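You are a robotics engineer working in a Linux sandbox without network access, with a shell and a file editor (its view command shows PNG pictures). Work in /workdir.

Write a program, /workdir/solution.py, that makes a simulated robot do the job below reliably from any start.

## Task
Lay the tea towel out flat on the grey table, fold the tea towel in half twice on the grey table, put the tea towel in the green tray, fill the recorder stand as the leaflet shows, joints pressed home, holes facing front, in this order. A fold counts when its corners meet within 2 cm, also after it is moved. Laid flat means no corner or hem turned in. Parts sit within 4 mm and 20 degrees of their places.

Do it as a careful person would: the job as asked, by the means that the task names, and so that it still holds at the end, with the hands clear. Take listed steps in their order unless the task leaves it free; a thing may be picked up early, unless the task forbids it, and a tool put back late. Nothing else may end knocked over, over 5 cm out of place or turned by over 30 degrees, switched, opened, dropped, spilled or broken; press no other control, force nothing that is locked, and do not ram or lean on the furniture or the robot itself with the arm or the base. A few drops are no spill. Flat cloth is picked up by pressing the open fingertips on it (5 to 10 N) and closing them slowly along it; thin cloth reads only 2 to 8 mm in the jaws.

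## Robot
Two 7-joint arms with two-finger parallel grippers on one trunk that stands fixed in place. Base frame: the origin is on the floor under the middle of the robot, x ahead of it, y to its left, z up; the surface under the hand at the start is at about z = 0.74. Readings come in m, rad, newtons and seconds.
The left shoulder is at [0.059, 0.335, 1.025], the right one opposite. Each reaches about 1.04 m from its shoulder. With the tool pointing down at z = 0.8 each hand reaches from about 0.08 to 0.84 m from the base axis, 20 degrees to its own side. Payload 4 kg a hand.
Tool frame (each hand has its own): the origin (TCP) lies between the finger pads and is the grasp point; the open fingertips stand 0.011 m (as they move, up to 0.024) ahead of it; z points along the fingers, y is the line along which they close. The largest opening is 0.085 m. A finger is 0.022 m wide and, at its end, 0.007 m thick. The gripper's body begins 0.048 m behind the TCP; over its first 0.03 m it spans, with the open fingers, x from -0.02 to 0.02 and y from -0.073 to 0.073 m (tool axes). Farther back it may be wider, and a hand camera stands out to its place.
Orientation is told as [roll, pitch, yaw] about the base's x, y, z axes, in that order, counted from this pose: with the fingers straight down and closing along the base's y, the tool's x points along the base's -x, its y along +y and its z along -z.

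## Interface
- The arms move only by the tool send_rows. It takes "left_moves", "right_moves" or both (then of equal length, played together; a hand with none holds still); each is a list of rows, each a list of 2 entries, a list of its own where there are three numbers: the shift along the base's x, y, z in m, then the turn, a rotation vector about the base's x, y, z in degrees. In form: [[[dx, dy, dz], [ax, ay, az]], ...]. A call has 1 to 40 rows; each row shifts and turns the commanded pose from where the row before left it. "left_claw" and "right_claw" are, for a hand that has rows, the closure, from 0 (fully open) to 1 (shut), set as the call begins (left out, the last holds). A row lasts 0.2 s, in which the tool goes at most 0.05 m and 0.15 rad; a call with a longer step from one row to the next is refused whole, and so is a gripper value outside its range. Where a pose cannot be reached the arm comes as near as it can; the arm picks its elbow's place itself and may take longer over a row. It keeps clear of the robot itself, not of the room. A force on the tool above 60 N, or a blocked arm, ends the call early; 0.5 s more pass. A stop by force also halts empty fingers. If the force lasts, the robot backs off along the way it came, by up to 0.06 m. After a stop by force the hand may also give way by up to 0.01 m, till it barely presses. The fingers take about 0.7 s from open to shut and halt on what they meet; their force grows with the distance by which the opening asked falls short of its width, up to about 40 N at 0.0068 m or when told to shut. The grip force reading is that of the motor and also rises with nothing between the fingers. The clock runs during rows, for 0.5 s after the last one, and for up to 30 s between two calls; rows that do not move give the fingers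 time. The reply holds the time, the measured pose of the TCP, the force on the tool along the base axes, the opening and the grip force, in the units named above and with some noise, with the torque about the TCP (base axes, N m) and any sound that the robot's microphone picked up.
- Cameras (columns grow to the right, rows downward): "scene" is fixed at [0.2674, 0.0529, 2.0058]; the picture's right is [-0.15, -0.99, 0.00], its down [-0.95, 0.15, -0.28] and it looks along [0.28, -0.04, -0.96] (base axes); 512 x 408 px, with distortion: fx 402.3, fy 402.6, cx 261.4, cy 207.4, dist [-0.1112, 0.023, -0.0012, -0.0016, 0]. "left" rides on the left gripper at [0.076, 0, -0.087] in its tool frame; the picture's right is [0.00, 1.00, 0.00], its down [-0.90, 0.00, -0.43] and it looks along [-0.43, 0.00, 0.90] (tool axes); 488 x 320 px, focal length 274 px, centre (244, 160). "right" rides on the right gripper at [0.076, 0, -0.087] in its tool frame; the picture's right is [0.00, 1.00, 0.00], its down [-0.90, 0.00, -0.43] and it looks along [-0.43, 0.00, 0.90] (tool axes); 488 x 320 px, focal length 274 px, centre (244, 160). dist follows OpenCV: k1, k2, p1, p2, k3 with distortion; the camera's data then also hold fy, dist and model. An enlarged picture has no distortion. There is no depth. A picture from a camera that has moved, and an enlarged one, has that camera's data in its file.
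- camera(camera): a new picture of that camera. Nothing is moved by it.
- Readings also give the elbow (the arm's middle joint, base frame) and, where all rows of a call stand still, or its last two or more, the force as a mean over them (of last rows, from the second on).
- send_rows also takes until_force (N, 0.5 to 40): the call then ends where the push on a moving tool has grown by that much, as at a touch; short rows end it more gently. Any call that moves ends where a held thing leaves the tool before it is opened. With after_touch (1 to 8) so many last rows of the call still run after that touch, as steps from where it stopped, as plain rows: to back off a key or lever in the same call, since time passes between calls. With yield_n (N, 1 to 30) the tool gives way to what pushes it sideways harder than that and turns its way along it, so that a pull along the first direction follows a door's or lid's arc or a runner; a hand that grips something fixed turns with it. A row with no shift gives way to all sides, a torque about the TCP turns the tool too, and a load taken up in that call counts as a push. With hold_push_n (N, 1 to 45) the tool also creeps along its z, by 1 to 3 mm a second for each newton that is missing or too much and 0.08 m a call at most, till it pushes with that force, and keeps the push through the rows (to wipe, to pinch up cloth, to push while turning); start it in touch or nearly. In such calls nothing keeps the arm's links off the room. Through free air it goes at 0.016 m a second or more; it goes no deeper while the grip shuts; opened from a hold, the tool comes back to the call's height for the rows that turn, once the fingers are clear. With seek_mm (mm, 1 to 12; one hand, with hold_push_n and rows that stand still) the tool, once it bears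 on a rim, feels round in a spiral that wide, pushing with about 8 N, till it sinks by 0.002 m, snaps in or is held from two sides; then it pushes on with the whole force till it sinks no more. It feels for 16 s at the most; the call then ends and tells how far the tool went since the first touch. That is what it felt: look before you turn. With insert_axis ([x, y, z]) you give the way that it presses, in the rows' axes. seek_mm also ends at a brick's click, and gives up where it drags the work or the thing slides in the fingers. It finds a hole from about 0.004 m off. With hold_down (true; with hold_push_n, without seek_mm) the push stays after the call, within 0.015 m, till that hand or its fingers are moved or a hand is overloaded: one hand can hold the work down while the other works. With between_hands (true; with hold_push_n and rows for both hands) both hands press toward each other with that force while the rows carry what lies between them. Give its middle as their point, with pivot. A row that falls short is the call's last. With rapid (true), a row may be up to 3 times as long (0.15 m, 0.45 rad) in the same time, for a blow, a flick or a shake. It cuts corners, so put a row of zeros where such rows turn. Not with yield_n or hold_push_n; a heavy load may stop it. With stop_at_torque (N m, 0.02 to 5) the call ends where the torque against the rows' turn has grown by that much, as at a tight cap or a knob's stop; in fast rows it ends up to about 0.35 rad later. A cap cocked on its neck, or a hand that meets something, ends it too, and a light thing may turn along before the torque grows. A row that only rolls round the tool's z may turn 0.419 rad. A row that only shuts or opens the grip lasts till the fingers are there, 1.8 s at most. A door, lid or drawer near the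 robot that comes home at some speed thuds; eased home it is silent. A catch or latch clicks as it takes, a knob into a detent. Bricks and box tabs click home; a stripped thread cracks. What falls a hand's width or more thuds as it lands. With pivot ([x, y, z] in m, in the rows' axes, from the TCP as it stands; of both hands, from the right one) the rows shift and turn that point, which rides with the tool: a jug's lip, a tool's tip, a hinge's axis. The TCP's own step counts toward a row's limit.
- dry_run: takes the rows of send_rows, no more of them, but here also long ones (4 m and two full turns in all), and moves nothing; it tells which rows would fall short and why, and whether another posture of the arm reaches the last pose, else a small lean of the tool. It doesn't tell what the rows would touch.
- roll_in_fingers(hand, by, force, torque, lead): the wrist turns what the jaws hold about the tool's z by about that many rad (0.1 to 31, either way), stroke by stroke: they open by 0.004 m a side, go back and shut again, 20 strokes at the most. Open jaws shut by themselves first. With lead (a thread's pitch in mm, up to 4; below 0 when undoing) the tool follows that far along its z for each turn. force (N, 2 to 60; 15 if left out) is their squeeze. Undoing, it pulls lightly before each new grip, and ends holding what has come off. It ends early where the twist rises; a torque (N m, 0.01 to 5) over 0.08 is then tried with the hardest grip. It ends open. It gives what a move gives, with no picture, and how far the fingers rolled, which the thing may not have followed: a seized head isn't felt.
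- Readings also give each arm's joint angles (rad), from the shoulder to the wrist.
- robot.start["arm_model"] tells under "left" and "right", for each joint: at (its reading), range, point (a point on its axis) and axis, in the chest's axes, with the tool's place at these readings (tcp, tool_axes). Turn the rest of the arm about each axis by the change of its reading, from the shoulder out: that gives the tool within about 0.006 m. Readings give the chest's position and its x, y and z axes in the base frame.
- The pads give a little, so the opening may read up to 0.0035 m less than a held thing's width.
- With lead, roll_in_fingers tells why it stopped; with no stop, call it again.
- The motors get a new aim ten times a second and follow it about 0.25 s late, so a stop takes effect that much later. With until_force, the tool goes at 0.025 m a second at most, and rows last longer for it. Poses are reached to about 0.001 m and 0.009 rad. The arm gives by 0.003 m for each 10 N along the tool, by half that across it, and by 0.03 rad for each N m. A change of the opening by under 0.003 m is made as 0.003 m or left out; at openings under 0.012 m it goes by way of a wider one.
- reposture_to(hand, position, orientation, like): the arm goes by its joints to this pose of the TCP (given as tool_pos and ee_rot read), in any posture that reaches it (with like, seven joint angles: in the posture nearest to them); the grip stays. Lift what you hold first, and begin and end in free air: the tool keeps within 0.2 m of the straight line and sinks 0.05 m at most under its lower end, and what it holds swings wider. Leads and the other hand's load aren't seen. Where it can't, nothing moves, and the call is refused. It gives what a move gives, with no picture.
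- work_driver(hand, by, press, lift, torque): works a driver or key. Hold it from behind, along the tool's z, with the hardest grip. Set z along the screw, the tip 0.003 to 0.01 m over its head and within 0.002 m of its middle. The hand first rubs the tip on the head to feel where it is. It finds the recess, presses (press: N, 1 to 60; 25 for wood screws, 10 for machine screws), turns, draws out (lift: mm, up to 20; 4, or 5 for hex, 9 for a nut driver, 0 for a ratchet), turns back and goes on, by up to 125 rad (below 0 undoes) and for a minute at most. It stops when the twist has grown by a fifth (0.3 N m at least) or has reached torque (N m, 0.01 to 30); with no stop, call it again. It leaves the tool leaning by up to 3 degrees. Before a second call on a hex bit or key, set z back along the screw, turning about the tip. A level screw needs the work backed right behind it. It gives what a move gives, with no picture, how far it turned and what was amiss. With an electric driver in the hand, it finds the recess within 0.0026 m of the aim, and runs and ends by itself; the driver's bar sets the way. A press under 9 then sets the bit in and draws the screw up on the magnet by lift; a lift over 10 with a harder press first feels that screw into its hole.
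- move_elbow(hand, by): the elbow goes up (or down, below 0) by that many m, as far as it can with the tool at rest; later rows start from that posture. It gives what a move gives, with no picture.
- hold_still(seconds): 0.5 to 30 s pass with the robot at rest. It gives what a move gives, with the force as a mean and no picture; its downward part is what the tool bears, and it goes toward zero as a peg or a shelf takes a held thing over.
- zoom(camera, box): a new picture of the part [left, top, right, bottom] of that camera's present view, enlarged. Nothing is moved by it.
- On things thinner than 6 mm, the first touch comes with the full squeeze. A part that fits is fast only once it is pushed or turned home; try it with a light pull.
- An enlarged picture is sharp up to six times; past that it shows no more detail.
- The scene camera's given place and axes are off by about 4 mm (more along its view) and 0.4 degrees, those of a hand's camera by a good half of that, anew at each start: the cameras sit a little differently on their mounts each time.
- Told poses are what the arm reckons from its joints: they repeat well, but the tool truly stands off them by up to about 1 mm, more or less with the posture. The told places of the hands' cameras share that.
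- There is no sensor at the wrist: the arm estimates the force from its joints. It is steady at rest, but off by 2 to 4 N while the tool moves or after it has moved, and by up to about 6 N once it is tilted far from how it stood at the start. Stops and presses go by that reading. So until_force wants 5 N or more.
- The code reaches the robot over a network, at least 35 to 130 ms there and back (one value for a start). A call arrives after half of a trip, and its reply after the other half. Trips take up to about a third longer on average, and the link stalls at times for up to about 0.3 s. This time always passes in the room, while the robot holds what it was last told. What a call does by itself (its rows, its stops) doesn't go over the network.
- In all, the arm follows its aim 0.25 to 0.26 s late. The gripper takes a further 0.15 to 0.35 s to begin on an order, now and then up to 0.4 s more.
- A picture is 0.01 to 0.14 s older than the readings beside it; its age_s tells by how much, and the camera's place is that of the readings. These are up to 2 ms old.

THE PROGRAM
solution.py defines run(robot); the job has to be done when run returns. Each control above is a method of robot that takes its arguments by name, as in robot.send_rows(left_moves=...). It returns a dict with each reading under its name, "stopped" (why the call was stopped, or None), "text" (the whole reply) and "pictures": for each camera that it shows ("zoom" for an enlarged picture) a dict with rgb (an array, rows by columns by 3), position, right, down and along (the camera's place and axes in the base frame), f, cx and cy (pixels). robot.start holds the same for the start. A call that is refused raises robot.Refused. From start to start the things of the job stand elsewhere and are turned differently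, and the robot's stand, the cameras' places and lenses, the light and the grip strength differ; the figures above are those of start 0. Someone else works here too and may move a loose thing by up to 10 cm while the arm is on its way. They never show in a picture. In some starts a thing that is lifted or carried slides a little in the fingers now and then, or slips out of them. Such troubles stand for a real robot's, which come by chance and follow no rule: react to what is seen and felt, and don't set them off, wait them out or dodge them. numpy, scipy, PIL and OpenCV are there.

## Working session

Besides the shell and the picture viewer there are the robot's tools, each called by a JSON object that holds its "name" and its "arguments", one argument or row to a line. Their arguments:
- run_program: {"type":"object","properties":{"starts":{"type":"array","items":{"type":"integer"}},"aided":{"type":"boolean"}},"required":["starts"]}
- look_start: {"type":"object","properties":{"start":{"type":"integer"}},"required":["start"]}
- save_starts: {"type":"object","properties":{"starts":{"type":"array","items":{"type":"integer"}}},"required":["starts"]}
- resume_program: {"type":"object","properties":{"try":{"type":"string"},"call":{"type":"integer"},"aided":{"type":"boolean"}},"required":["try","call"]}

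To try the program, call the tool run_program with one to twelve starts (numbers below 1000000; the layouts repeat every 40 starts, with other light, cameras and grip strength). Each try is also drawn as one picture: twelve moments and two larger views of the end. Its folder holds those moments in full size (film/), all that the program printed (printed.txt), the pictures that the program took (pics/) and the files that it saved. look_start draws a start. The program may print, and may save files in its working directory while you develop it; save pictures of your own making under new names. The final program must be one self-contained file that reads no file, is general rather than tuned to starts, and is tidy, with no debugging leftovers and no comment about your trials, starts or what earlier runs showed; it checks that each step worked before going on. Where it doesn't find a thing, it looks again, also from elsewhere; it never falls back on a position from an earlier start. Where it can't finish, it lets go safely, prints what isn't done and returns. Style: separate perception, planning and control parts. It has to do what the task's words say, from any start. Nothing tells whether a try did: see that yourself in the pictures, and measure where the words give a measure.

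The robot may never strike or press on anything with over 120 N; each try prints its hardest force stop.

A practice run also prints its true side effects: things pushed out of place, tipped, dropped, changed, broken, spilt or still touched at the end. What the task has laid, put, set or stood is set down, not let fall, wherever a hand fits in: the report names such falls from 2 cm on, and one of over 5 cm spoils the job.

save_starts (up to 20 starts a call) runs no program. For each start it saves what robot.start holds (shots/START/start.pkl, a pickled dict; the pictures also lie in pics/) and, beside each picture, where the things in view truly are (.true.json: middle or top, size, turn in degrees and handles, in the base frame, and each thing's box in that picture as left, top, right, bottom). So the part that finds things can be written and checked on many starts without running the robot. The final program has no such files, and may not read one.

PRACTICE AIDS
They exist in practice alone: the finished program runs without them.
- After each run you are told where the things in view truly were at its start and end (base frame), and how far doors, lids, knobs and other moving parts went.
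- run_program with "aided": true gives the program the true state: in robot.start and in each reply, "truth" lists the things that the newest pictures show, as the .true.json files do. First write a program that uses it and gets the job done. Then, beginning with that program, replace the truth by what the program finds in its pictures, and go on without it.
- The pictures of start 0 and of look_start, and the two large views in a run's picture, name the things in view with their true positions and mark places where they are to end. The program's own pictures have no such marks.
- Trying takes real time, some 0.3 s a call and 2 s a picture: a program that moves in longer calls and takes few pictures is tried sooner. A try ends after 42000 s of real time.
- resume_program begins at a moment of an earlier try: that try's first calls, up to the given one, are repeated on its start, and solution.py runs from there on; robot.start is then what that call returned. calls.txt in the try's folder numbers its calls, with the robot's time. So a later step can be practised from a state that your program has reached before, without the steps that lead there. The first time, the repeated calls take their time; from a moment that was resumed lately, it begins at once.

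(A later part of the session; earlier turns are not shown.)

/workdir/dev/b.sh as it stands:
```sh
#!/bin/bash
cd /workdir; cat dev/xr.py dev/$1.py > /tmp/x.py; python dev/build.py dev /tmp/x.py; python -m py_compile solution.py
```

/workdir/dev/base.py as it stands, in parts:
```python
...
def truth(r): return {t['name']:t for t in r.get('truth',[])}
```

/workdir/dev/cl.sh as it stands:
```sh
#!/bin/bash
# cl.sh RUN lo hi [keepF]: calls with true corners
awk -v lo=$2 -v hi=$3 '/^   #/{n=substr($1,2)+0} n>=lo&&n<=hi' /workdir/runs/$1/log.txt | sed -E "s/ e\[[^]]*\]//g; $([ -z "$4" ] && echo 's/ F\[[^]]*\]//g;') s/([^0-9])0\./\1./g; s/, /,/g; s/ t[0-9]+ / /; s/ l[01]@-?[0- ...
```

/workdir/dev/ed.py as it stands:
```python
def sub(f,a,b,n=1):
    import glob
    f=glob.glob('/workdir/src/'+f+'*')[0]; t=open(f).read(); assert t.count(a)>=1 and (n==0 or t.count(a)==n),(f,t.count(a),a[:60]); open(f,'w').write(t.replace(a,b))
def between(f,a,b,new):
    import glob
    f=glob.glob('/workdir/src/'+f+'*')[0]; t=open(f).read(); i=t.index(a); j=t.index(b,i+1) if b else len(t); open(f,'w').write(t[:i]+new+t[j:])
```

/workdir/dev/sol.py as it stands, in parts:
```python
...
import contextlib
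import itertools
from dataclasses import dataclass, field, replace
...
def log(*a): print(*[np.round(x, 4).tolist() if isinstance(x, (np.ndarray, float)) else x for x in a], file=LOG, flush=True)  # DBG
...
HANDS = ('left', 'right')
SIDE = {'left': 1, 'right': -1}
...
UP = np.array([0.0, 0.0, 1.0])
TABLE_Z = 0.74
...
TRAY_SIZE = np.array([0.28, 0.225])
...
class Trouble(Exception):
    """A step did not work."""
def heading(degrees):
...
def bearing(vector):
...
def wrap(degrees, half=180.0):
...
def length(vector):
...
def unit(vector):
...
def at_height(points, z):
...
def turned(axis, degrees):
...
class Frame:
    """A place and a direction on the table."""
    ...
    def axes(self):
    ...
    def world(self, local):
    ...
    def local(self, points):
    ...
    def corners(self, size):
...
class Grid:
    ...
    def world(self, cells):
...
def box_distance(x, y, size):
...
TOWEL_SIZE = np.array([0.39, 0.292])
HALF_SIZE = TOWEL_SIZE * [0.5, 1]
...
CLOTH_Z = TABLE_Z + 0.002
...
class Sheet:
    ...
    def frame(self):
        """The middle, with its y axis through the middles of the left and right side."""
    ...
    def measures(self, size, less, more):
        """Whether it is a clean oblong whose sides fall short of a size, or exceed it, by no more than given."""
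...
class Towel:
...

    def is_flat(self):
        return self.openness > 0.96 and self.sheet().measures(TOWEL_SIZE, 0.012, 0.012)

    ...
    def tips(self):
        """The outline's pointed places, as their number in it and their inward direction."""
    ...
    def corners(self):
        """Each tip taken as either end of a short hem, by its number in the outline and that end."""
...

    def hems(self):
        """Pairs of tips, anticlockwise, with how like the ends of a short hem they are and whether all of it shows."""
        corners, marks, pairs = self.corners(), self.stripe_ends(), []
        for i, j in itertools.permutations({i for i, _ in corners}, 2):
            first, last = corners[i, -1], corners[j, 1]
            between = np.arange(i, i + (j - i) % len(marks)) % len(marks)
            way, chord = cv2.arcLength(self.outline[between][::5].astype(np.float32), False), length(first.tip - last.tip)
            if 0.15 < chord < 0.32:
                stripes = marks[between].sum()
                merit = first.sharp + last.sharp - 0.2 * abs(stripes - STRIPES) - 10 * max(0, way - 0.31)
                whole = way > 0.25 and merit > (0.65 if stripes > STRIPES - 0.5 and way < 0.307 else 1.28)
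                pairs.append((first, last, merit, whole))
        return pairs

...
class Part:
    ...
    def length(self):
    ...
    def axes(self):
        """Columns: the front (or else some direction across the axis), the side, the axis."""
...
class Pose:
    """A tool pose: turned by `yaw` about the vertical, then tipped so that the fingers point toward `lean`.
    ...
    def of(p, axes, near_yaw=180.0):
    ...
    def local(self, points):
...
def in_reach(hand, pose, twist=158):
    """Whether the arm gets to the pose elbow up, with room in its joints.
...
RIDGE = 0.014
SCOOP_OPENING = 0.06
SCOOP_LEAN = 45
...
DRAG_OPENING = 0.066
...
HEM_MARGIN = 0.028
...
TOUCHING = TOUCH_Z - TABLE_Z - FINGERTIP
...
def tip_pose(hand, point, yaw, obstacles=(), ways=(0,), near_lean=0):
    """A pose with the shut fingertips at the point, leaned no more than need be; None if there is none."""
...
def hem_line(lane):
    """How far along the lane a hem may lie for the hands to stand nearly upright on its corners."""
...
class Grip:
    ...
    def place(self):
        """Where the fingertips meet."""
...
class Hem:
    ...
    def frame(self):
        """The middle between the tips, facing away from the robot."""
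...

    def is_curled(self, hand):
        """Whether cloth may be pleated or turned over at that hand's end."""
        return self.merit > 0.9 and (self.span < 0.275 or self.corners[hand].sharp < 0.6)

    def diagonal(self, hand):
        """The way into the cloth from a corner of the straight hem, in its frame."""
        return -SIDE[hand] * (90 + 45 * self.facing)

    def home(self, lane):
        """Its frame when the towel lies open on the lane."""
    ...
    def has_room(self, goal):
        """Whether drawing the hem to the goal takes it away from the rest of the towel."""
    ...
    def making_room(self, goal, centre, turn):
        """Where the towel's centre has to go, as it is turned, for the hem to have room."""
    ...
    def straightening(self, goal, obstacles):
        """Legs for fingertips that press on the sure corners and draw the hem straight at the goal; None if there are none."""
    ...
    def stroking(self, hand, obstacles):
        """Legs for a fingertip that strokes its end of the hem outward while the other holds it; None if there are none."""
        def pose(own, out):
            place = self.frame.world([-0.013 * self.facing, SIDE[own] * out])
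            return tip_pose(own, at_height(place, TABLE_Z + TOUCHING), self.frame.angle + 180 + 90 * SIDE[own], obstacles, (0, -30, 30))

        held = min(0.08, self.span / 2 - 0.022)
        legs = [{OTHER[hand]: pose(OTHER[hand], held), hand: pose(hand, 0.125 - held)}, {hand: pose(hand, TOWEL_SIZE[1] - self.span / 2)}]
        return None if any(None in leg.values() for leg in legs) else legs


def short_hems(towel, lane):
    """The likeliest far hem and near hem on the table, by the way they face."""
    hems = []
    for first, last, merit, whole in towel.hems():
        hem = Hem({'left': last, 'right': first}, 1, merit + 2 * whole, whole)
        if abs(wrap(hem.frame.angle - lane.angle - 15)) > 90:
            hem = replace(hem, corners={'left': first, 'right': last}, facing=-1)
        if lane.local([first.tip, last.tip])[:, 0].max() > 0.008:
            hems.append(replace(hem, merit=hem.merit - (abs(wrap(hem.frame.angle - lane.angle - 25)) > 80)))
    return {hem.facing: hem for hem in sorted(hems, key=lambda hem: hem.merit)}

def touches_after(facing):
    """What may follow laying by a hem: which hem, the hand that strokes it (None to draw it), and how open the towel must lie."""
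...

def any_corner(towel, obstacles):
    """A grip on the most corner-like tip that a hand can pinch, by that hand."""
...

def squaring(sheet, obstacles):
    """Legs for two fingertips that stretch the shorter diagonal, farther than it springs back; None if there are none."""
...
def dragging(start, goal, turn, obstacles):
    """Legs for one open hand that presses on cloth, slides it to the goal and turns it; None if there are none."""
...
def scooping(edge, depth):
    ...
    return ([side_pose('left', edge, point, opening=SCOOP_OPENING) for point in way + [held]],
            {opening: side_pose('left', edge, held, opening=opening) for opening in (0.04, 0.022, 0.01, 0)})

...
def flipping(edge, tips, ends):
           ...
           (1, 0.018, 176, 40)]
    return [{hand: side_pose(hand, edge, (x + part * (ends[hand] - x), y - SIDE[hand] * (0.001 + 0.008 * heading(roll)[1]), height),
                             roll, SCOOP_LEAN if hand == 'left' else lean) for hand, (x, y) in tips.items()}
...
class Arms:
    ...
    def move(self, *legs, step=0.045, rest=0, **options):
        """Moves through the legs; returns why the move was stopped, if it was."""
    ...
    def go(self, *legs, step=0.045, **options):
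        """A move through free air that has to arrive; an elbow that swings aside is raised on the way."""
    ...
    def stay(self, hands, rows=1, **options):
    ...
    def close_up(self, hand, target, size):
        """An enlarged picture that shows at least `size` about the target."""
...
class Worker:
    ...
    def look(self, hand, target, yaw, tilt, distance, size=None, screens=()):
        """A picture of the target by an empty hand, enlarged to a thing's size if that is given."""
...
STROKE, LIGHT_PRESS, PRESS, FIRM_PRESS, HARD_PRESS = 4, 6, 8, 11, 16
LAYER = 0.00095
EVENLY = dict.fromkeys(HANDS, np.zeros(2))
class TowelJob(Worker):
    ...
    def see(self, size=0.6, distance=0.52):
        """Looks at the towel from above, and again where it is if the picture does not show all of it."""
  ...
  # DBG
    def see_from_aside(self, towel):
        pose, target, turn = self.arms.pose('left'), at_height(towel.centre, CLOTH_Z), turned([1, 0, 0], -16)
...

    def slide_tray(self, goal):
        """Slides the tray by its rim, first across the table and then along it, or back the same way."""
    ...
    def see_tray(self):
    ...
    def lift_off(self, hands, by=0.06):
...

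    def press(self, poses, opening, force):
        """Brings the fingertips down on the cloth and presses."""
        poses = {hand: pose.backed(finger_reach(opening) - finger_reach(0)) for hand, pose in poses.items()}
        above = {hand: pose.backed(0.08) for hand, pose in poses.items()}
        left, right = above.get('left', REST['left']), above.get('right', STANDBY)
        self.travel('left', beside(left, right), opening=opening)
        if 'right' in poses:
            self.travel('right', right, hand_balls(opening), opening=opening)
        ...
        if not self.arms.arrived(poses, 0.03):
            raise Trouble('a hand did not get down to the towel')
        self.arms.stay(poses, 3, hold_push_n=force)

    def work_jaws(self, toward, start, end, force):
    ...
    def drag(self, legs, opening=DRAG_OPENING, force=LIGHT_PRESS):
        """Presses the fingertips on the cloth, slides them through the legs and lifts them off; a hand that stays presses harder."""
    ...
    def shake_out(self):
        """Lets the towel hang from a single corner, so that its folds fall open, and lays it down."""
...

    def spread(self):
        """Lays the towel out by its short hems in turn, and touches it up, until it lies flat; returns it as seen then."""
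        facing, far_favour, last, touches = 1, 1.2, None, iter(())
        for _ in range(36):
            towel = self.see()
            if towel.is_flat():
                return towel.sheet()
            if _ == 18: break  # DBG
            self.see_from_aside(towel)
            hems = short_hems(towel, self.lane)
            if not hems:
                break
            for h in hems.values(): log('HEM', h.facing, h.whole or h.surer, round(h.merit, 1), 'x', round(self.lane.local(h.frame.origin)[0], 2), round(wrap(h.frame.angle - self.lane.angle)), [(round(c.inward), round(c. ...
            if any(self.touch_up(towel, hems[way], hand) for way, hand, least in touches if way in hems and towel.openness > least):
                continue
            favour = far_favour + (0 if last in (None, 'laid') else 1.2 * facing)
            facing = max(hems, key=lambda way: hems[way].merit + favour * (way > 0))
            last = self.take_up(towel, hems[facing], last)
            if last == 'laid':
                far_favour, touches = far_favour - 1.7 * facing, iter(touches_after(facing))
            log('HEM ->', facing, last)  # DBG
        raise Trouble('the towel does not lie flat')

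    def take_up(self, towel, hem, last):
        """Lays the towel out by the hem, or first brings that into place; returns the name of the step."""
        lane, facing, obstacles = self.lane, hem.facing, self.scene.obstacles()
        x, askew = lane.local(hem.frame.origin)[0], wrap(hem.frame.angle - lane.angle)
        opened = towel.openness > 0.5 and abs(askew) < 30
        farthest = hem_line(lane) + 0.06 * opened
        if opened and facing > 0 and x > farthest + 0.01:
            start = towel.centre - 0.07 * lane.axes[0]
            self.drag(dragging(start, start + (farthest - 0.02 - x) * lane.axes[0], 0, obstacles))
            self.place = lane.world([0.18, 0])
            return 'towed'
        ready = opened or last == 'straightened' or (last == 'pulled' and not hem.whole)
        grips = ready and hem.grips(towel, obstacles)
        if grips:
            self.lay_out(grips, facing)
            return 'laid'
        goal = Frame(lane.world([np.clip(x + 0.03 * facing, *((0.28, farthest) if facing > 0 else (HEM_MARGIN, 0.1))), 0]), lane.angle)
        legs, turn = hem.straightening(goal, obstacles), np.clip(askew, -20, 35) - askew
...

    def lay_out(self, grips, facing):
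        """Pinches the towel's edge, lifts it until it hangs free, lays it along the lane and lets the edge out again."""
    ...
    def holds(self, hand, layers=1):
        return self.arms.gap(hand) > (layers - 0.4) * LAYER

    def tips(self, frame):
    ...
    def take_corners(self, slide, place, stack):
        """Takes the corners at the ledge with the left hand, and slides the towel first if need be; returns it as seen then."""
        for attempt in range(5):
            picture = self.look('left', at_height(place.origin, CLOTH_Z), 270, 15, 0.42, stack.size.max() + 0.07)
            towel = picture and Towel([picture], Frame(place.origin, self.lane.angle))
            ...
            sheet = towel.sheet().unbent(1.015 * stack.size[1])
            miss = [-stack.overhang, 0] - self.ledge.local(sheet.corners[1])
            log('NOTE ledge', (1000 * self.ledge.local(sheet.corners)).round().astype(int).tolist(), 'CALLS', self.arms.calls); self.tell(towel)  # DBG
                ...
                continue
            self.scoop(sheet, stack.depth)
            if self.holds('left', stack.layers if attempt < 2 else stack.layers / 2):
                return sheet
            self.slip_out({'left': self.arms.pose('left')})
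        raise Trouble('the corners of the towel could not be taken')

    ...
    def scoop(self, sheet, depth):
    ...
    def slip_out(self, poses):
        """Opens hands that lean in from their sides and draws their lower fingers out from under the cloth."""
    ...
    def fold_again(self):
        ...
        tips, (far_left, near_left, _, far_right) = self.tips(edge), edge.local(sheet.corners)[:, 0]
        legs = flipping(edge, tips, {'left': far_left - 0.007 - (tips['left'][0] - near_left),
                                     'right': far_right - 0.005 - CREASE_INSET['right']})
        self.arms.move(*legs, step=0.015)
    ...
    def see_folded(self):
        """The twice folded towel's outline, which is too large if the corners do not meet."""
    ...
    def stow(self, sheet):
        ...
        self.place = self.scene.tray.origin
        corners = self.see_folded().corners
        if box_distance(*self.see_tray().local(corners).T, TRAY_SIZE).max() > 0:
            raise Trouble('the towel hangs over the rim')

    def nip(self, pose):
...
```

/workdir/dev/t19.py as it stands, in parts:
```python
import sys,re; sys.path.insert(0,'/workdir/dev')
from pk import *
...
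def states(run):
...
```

View /workdir/view/a.png

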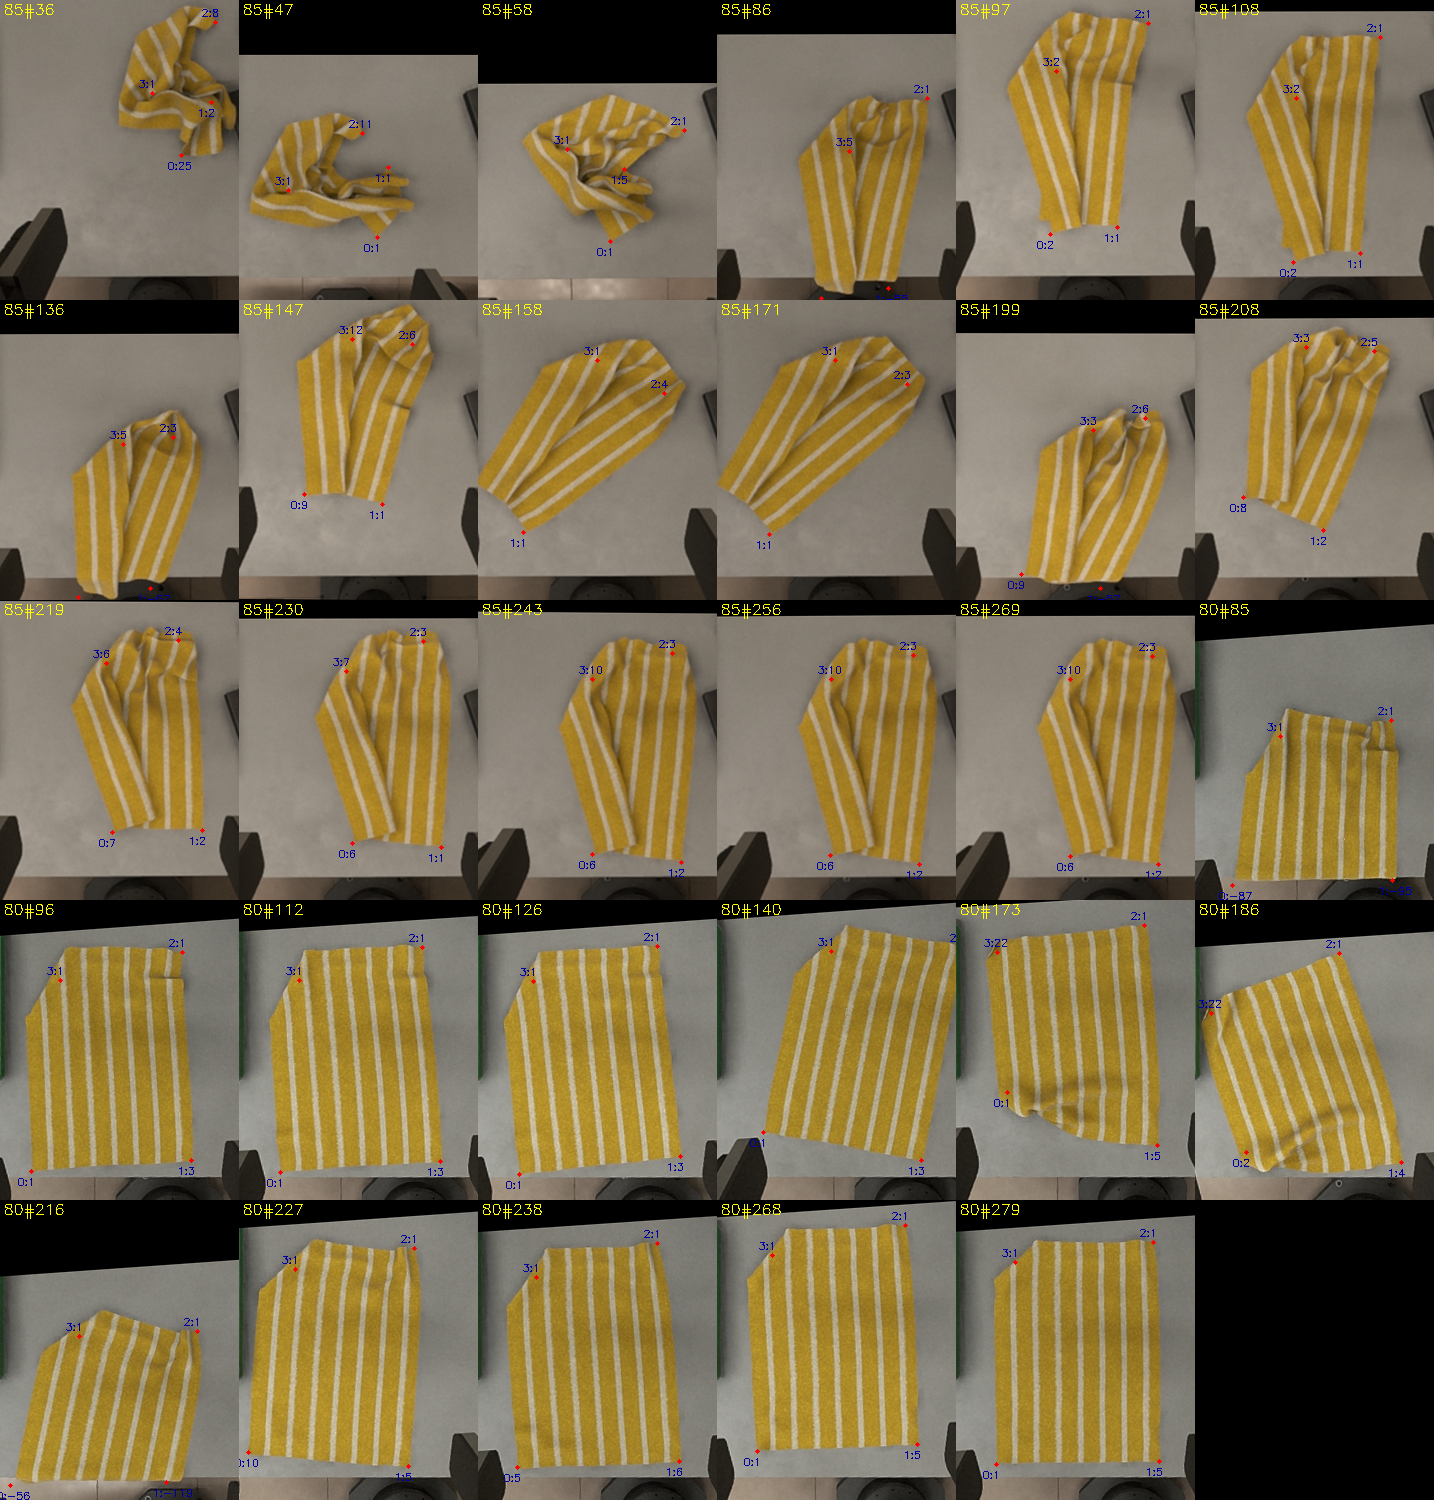

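```bash
cd /workdir && python dev/sv.py 6 094_start88:30:310; python dev/ts.py 094_start88 | grep -A1 -E "#(9|10|13|17|18|19|20)[0-9] " | cut -c1-200; dev/cl.sh 094_start110 236 256 | cut -c1-150
```

```text
(900, 1434, 3)
  #92  A 0.64  .63 .769 [351,186,206,251,368,306]
 1 W 3.2 .39 -2 [(220,.8),(123,.4)][2,17] | -1 R 1.1 .08 19 [(-34,.9),(56,.9)][2,89] | -> -1 L
  #104  A 0.66  .65 .769 [350,185,210,251,370,306]
 1 L 1.2 .39 -2 [(220,.8),(123,.4)][2,18] | -1 R 1.1 .08 19 [(-32,.9),(58,.9)][1,90] | -> -1 laid
  #134 [2.3,2.0] A 0.64  .64 .767 [389,286,204,202,459,302]
 1 L .6 .43 6 [(226,.8),(115,.2)][2,48] | -1 L 1.1 .14 50 [(-42,.9),(101,.3)][1,70] | -> 1 towed
--
  #171 [3.5,2.9] A 0.63  .64 .765 [343,363,213,192,417,394]
 1 L .7 .32 -1 [(227,.7),(106,.4)][3,67] | -1 L 1.2 .01 6 [(-44,.8),(56,.6)][11,8] | -> 1 drawn
  #182  A 0.68  .68 .767 [385,359,212,190,451,391]
 1 L .8 .42 -6 [(222,.7),(100,.5)][4,68] | -1 L 1.2 .07 16 [(-48,.9),(49,.6)][1,9] | -> -1 L
  #196  A 0.72  .72 .769 [385,296,285,214,449,387]
 -1 W 3.6 .05 19 [(-32,.8),(69,.8)][1,5] | 1 L 1.1 .38 -7 [(212,.8),(89,.5)][4,43] | -> -1 drawn
  #209  A 0.83  .83 .773 [366,371,289,210,431,456]
 -1 W 3.5 .02 1 [(-41,.7),(42,.8)][0,3] | 1 L 1.1 .38 -5 [(214,.8),(101,.5)][5,45] | -> -1 laid
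 #236 r<[.4236,-.0303,.8346] y87> g.0356  C [[436,173,25],[429,175,28],[425,174,27],[435,171,21],.769]
 #237 r<[.4223,.0493,.7732] y87> g.0356  C [[436,173,25],[429,175,28],[425,174,27],[435,171,21],.769]
 #238 r<[.4225,.05,.7666] y87> g.036 8  C [[436,173,25],[429,175,28],[425,174,27],[435,171,21],.769]
 #239 r<[.4289,.0496,.7673] y87> g.0241 8  C [[436,173,25],[429,175,28],[425,174,27],[435,171,21],.769]
 #240 r<[.4356,.0503,.7672] y87> g.0104 8  C [[436,173,25],[429,175,28],[425,173,27],[434,171,21],.769]
 #241 r<[.4393,.0506,.7671] y87> g.002 8  C [[436,173,25],[429,175,28],[425,173,27],[435,170,21],.769]
 #242 r<[.4403,.0493,.7744] y87> g.002  C [[436,173,25],[429,175,28],[425,173,27],[435,170,21],.769]
 #244 l<[.6725,.1571,1.0043] y254 l34@-82> g.0044 r<[.6656,.039,.9969] y86 l17@-4> g.0004 the held thing left the tool; the commanded pose  C [[671,15
 #245 l<[.8814,.145,1.0022] y245 l49@-50> g.0044 r<[.8708,.0283,.9895] y86 l52@-4> g.0004  C [[880,140,261],[877,137,266],[876,134,267],[882,136,258],
 #246 l<[.8809,.1452,1.0026] y245 l49@-50> g.0044 r<[.8708,.0293,.989] y86 l52@-4> g.0004  C [[880,140,262],[876,138,266],[876,134,267],[881,137,258],
 #249 l<[.6944,.1565,.7859] y176 l33@-94> g.0044 r<[.692,.0398,.7863] y87 l10@-3> g.0004  C [[691,156,43],[685,157,46],[681,156,46],[690,154,39],.789]
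 #250 l<[.6933,.1639,.7811] y177 l33@-94> g.0252 r<[.6836,.0408,.7857] y86 l10@-4> g.0244  C [[678,170,31],[672,168,30],[667,159,26],[686,169,29],.786
 #251 l<[.6959,.2079,.848] y177 l33@-93> g.0252 r<[.67,.0416,.8655] y86 l10@-4> g.0244  C [[672,175,7],[667,172,7],[664,162,11],[673,174,5],.786]
 #252 l<[.6964,.2915,.8481] y177 l33@-94> g.0252  C [[672,175,7],[667,172,7],[664,162,11],[673,174,5],.786]
 #253 r<[.4202,-.3691,1.0992] y180> g.0244  C [[672,175,7],[667,172,7],[664,162,11],[673,174,5],.786]
 #254 l<[.7066,.089,1.1112] y180 l25@-0> g.0852  C [[672,175,7],[667,172,7],[664,162,11],[673,174,5],.786]
 #256 l<[.741,.0879,1.108] y180 l25@1> g.0852  C [[672,175,7],[667,172,7],[664,162,11],[673,174,5],.786]
```

View /workdir/view/a.png

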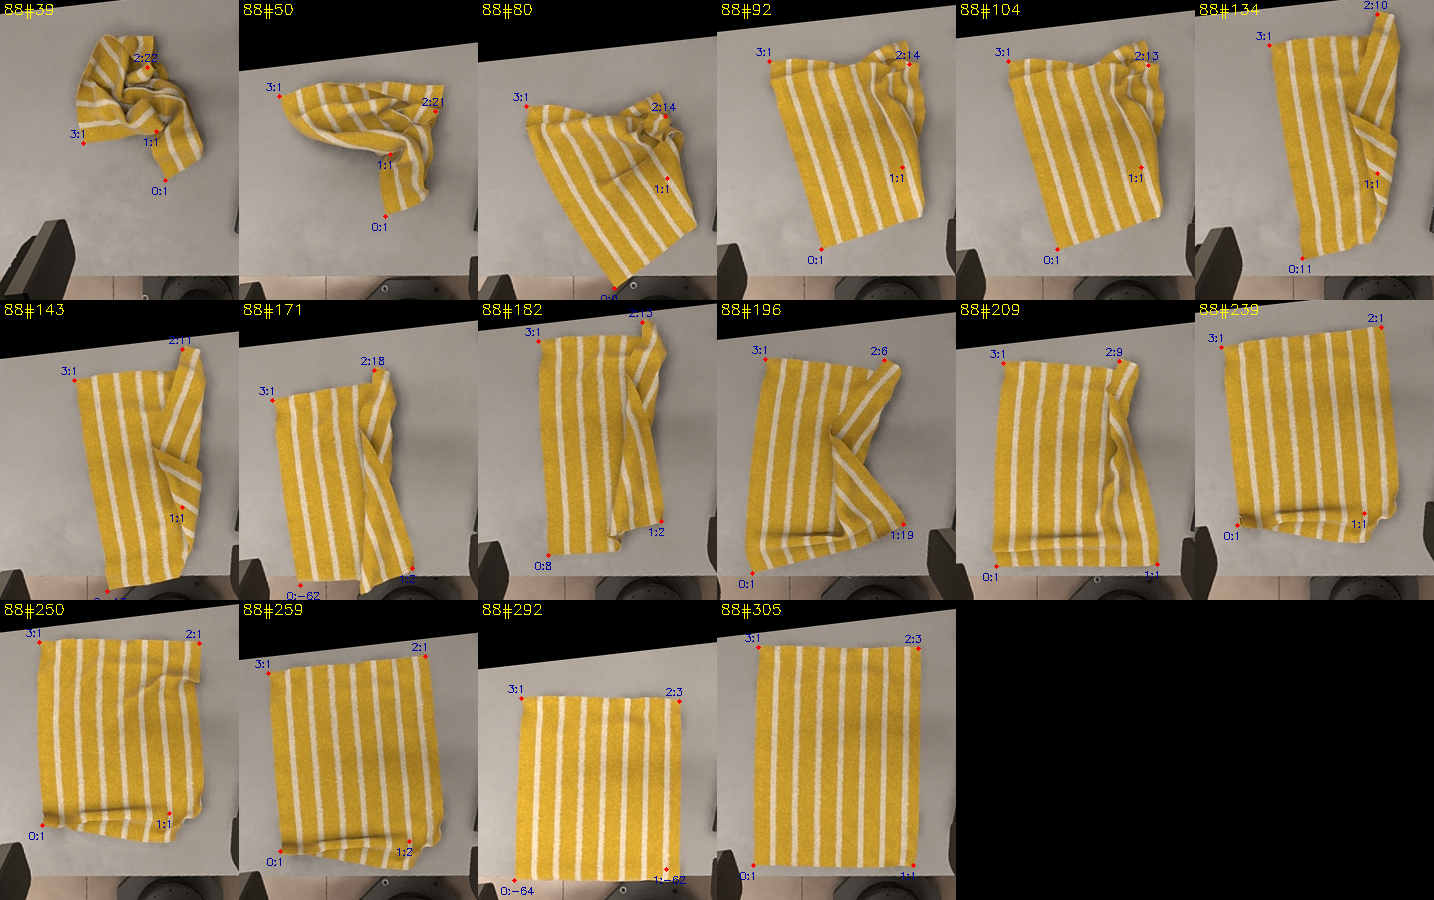

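```bash
cd /workdir && cat > /tmp/e.py <<'E'
import sys; sys.path.insert(0,'/workdir/dev')
from ed import *
between('80','    def spread(self):','    def lay_out(self, grips, facing):','''    def spread(self):
        """Lays the towel out by its short hems in turn, and tidies it, until it lies flat; returns it as seen then."""
        towel, far_favour = self.see(), 1.2
        for _ in range(8):
            if _ == 5: break  # DBG
            facing = self.take_up(towel, far_favour)
            towel, far_favour = self.iron(self.smooth(facing)), far_favour - 1.7 * facing
            if towel.is_flat():
                log('FLAT')  # DBG
                return towel.sheet()
        raise Trouble('the towel does not lie flat')

    def take_up(self, towel, far_favour):
        """Brings the better short hem into place and lays the towel out by it; returns the way that it faces."""
        straightened = shifted = False
        for keep in (2, 2, 2, -3, 3, 3, 3):
            hem = max(self.see_hems(towel).values(), key=lambda hem: hem.merit + far_favour * (hem.facing > 0), default=None)
            if hem is None:
                break
            ready = hem.lies_ready(towel, self.lane) or (straightened and (was_whole or not hem.whole))
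            grips = ready and hem.grips(towel, self.scene.obstacles())
            if grips:
                self.lay_out(grips, hem.facing)
                log('HEM ->', hem.facing, 'laid')  # DBG
                return hem.facing
            straightened = self.bring(towel, hem, shifted)
            towel, far_favour, shifted, was_whole = self.see(), keep * hem.facing, not straightened, hem.whole
        self.shake_out()
        log('HEM ->', 1, 'shaken')  # DBG
        return 1

    def bring(self, towel, hem, shifted):
        """Draws the hem straight within reach, or first shifts all the towel; returns whether it did the former."""
        lane, facing, obstacles = self.lane, hem.facing, self.scene.obstacles()
        x, askew = hem.place_on(lane)
        opened, farthest = hem.ends_open(towel, lane), hem_line(lane)
        if opened and facing > 0 and not hem.lies_ready(towel, lane):
            start = towel.centre - 0.07 * lane.axes[0]
            self.drag(dragging(start, start + (farthest + 0.04 - x) * lane.axes[0], 0, obstacles))
            self.place = lane.world([0.18, 0])
            log('HEM ->', facing, 'towed')  # DBG
            return False
        limits = (0.28, farthest + 0.06 * opened) if facing > 0 else (HEM_MARGIN, 0.1)
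        goal = Frame(lane.world([np.clip(x + 0.03 * facing, *limits), 0]), lane.angle)
        legs, turn = hem.straightening(goal, obstacles), np.clip(askew, -20, 35) - askew
        if legs and -50 < askew < 100 and (opened or shifted or hem.has_room(goal)):
            self.drag(legs, 0)
            self.place = goal.world([-0.17 * facing, 0])
            log('HEM ->', facing, 'straightened' if hem.whole else 'pulled')  # DBG
            return True
        self.drag(dragging(towel.centre, hem.making_room(goal, towel.centre, turn), turn, obstacles))
        log('HEM ->', facing, 'shifted')  # DBG
        return False

    def smooth(self, facing):
        """Draws the hem that was held to its place, then strokes out the other and draws that; returns the towel as seen then."""
        towel = self.see()
        for way, hand in ((facing, None), (-facing, 'left'), (-facing, 'right'), (-facing, None)):
            hem = not towel.is_flat() and self.see_hems(towel).get(way)
            if hem and (self.stroke(hem, hand) if hand else self.draw_home(towel, hem)):
                log('HEM ->', way, hand or 'drawn')  # DBG
                self.place = self.lane.world([HEM_MARGIN + HALF_SIZE[0], 0])
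                towel = self.see()
        return towel

    def stroke(self, hem, hand):
        legs = hem.is_pleated() and hem.stroking(hand, self.scene.obstacles())
        if legs:
            self.drag(legs, 0, STROKE)
        return bool(legs)

    def draw_home(self, towel, hem):
        goal, obstacles = hem.home(self.lane), self.scene.obstacles()
        legs, opening = hem.whole and hem.straightening(goal, obstacles), 0
        if not legs and hem.facing > 0 and self.lane.local(towel.outline)[:, 0].min() < 0.01:
            legs, opening = dragging(*(frame.world([-0.05, 0]) for frame in (hem.frame, goal)), 0, obstacles), DRAG_OPENING
        if legs:
            self.drag(legs, opening)
        return bool(legs)

    def iron(self, towel):
        """Pushes over the tips that stand up from the open towel and presses them flat; returns it as seen then."""
        for least, corner in itertools.product((0.0055, 0.0075), range(4)):
            legs = towel.is_open() and towel.bluntness()[corner] > least and ironing(towel.sheet(), corner, self.scene.obstacles())
            if legs:
                self.descend(legs[0], 0)
                self.arms.move(legs[1], step=0.008)
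                self.arms.stay(legs[1], 6, hold_push_n=FIRM_PRESS)
                self.lift_off(legs[1])
                log('HEM ->', 1 if corner in (0, 3) else -1, 'iro' + 'LLRR'[corner])  # DBG
                towel = self.see()
        return towel

''')
between('80','    def see_from_aside(self, towel):','    def slide_tray(self, goal):','''    def see_hems(self, towel):
        """The short hems of the towel just seen; a second look from aside gives the heights of its tips."""
        pose, target, turn = self.arms.pose('left'), at_height(towel.centre, CLOTH_Z), turned([1, 0, 0], -16)
        aside = Pose.of(target + turn @ (pose.p - target), turn @ pose.axes)
        if towel.aside is None and in_reach('left', aside):
            self.arms.go({'left': aside})
            towel.aside = self.arms.close_up('left', target, 0.5)
        for h in short_hems(towel, self.lane).values() if not hasattr(towel, 'told') else (): towel.told = 1; log('HEM', h.facing, h.whole or h.surer, round(h.merit, 1), 'x', round(self.lane.local(h.frame.origin)[0], 2), round(wrap(h.frame.angle - self.lane.angle)), [(round(c.inward), round(c.sharp, 1)) for c in map(h.corners.get, HANDS)], 'off', [int(1000 * np.linalg.norm(np.array(self.arms.truth['tea towel']['own_corners'])[:, :2] - c.tip, axis=1).min()) for c in map(h.corners.get, HANDS) if self.arms.truth])  # DBG
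        return short_hems(towel, self.lane)

''')
sub('80','''    def press(self, poses, opening, force):
        """Brings the fingertips down on the cloth and presses."""
''','''    def press(self, poses, opening, force):
        self.descend(poses, opening)
        self.arms.stay(poses, 3, hold_push_n=force)

    def descend(self, poses, opening):
        """Brings the fingertips down to the cloth."""
''')
sub('80','''            raise Trouble('a hand did not get down to the towel')
        self.arms.stay(poses, 3, hold_push_n=force)
''','''            raise Trouble('a hand did not get down to the towel')
''')
between('60','    def is_curled(self, hand):','    def diagonal(self, hand):','''    def is_pleated(self):
        return self.span < 0.275 and sum(corner.sharp for corner in self.corners.values()) > 1.1

    def place_on(self, lane):
        """How far along the lane it lies, and how far askew."""
        return lane.local(self.frame.origin)[0], wrap(self.frame.angle - lane.angle)

    def ends_open(self, towel, lane):
        """Whether it is the end of a towel that lies more or less open along the lane."""
        return towel.openness > 0.5 and abs(self.place_on(lane)[1]) < 30

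    def lies_ready(self, towel, lane):
        return self.ends_open(towel, lane) and self.place_on(lane)[0] < hem_line(lane) + 0.07

''')
between('60','def touches_after(facing):','def any_corner','')
sub('60','''{hand: pose(hand, TOWEL_SIZE[1] - self.span / 2)}]
        return None if any(None in leg.values() for leg in legs) else legs''','''{hand: pose(hand, TOWEL_SIZE[1] - self.span / 2)}]
        return legs if all(own and length(own.lean) < 13 for leg in legs for own in leg.values()) else None''')
sub('60','held = min(0.08, self.span / 2 - 0.022)','held = np.clip(self.span / 2 - 0.022, 0.056, 0.08)')
sub('60','pose(hand, 0.125 - held)','pose(hand, 0.056)')
sub('60','''        """Legs for a fingertip that strokes its end of the hem outward while the other holds it; None if there are none."""''',
'''        """Legs for an upright fingertip that strokes its end of the hem outward while the other holds it; None if there are none."""''')
sub('60','''def squaring(sheet, obstacles):''','''def ironing(sheet, corner, obstacles):
    """Legs for fingertips that go out along a corner's diagonal, just clear of the cloth; None if there are none."""
    hand, tip = HANDS[corner // 2], sheet.corners[corner]
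    inward = bearing(unit(sheet.corners[[corner - 1, corner - 3]] - tip).sum(0))
    poses = [tip_pose(hand, at_height(tip + inset * heading(inward), TABLE_Z + TOUCHING), 180 + wrap(inward + 90, 90), obstacles,
                      (0, -30, 30)) for inset in (0.06, 0.004)]
    return None if None in poses else [{hand: pose.shifted(UP * (0.001 + 0.011 * heading(length(pose.lean))[1]))} for pose in poses]


def squaring(sheet, obstacles):''')
sub('30','''    def is_flat(self):''','''    def bluntness(self):
        """How far the cloth falls short of each corner of its sheet."""
        return np.linalg.norm(self.sheet().corners[:, None] - self.outline, axis=2).min(1)

    def is_open(self):
        return self.openness > 0.94 and self.sheet().measures(TOWEL_SIZE, 0.04, 0.02)

    def is_flat(self):''')
sub('30','''    def hems(self):''','''    @functools.cached_property
    def hems(self):''')
sub('30','if 0.15 < chord < 0.32:','if 0.105 < chord < 0.32:')
sub('30','- 10 * max(0, way - 0.31)','- 10 * max(0, way - 0.31, 0.15 - chord)')
sub('60','towel.hems():','towel.hems:')
sub('00','import itertools','import functools\nimport itertools')
# folds
sub('80',"far_left - 0.007 -","far_left - 0.002 -")
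sub('80',"far_right - 0.005 -","far_right - 0.002 -")
sub('60',"y - SIDE[hand] * (0.001 + 0.008 * heading(roll)[1]), height)","y - 0.002 * part - SIDE[hand] * (0.001 + 0.008 * heading(roll)[1]), height)")
sub('60',"SCOOP_OPENING = 0.06","SCOOP_OPENING = 0.072")
sub('60',"(0.04, 0.022, 0.01, 0)","(0.054, 0.037, 0.022, 0.01, 0)")
sub('80',"LAYER = 0.00095","LEAST_GAP = {1: 0.0007, 2: 0.002, 4: 0.00365}")
sub('80',"> (layers - 0.4) * LAYER","> LEAST_GAP[layers]")
sub('80','''        for attempt in range(5):
            picture = self.look('left', at_height(place.origin''','''        deeper = 0
        for _ in range(8):
            picture = self.look('left', at_height(place.origin''')
sub('80',"miss = [-stack.overhang, 0] -","miss = [-stack.overhang - deeper, 0] -")
sub('80','''            self.scoop(sheet, stack.depth)
            if self.holds('left', stack.layers if attempt < 2 else stack.layers / 2):
                return sheet
            self.slip_out({'left': self.arms.pose('left')})
''','''            self.scoop(sheet, stack.depth + deeper)
            if self.holds('left', stack.layers if deeper < 0.007 else 1):
                return sheet
            self.slip_out({'left': self.arms.pose('left')})
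            deeper += 0.004
''')
sub('80','''        corners = self.see_folded().corners
        if box_distance(*self.see_tray().local(corners).T, TRAY_SIZE).max() > 0:
            raise Trouble('the towel hangs over the rim')
''','''        self.settle()

    def settle(self):
        """Checks that the folded towel lies within the tray's rim, and slides it to the middle if it does not."""
        for _ in range(3):
            sheet, tray = self.see_folded(), self.see_tray()
            if box_distance(*tray.local(sheet.corners).T, TRAY_SIZE).max() < 0:
                return
            turn = wrap(tray.angle - sheet.frame.angle, 45)
            self.drag(dragging(sheet.frame.origin, tray.origin, turn, self.scene.obstacles('tray')))
        raise Trouble('the towel hangs over the rim')
''')
E
python /tmp/e.py; dev/b.sh x3; cd dev; cat > t28.py <<'E'
from t19 import *
for a in sys.argv[1:]:
    run,cs=a.split(':'); cs=[int(c)+1 for c in cs.split(',')]
    for c,sc,lane,tw,C in states(run):
        if c in cs:
            print(run,c,end=' ')
            for h in short_hems(tw,lane).values(): print(h.facing,h.whole,'m%.1f s%d'%(h.merit,1000*h.span),[(round(k.sharp,1),int(1000*np.linalg.norm(C[:,:2]-k.tip,axis=1).min())) for k in map(h.corners.get,HANDS)],h.is_pleated() and [bool(h.stroking(x,sc.obstacles())) for x in HANDS],end=' | ')
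            print(tw.is_open() and [(int(1000*b),bool(ironing(tw.sheet(),i,sc.obstacles()))) for i,b in enumerate(tw.bluntness())])
E
python t28.py 094_start85:36,47,58,97,147,208,243 094_start80:96,173,279,339 094_start112:170,183 094_start117:167,274
```

```text
094_start85 37 -1 False m-0.4 s197 [(0.3, 84), (0.4, 80)] False | 1 False m1.1 s251 [(0.7, 83), (0.6, 2)] [False, False] | False
094_start85 48 1 False m1.2 s244 [(0.7, 80), (0.6, 3)] [True, True] | -1 False m-0.3 s120 [(0.8, 4), (0.2, 4)] False | False
094_start85 59 1 False m0.9 s289 [(0.6, 85), (0.5, 5)] False | -1 False m0.6 s233 [(0.8, 2), (0.3, 5)] [False, False] | False
094_start85 98 1 False m1.1 s275 [(0.5, 93), (0.8, 4)] False | -1 False m0.2 s118 [(0.5, 5), (0.8, 4)] [True, True] | False
094_start85 148 -1 False m1.0 s136 [(0.9, 4), (0.8, 3)] [False, True] | 1 False m0.4 s239 [(0.7, 106), (0.4, 37)] False | False
094_start85 209 -1 False m0.8 s158 [(0.6, 3), (0.8, 2)] [False, True] | 1 False m0.8 s253 [(0.5, 104), (0.7, 28)] [False, False] | False
094_start85 244 -1 False m0.9 s159 [(0.7, 2), (0.9, 4)] [True, True] | 1 False m1.0 s272 [(0.5, 101), (0.8, 28)] [False, False] | False
094_start80 97 -1 True m3.7 s287 [(0.9, 3), (0.8, 0)] False | 1 False m1.2 s213 [(0.8, 59), (0.8, 1)] [False, False] | False
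094_start80 174 -1 True m3.3 s251 [(0.7, 43), (0.9, 1)] [True, True] | 1 False m1.3 s295 [(0.5, 21), (0.8, 4)] False | False
094_start80 280 -1 True m3.7 s288 [(0.9, 9), (0.9, 0)] False | 1 False m1.1 s295 [(0.5, 45), (0.6, 3)] False | False
094_start80 340 -1 True m3.7 s286 [(0.8, 7), (0.9, 0)] False | 1 True m3.2 s291 [(0.5, 23), (0.8, 1)] False | [(19, True), (5, True), (0, True), (2, True)]
094_start112 171 -1 True m3.7 s282 [(0.9, 12), (0.8, 1)] False | 1 True m3.3 s286 [(0.5, 26), (0.8, 4)] False | [(18, True), (1, True), (2, True), (6, True)]
094_start112 184 -1 True m3.7 s292 [(0.9, 2), (0.8, 1)] False | 1 True m3.3 s287 [(0.5, 26), (0.8, 4)] False | [(18, True), (1, True), (1, True), (5, True)]
094_start117 275 -1 True m3.7 s288 [(0.9, 6), (0.8, 1)] False | 1 True m3.4 s278 [(0.6, 16), (0.8, 2)] False | [(13, True), (3, True), (3, True), (2, True)]
```

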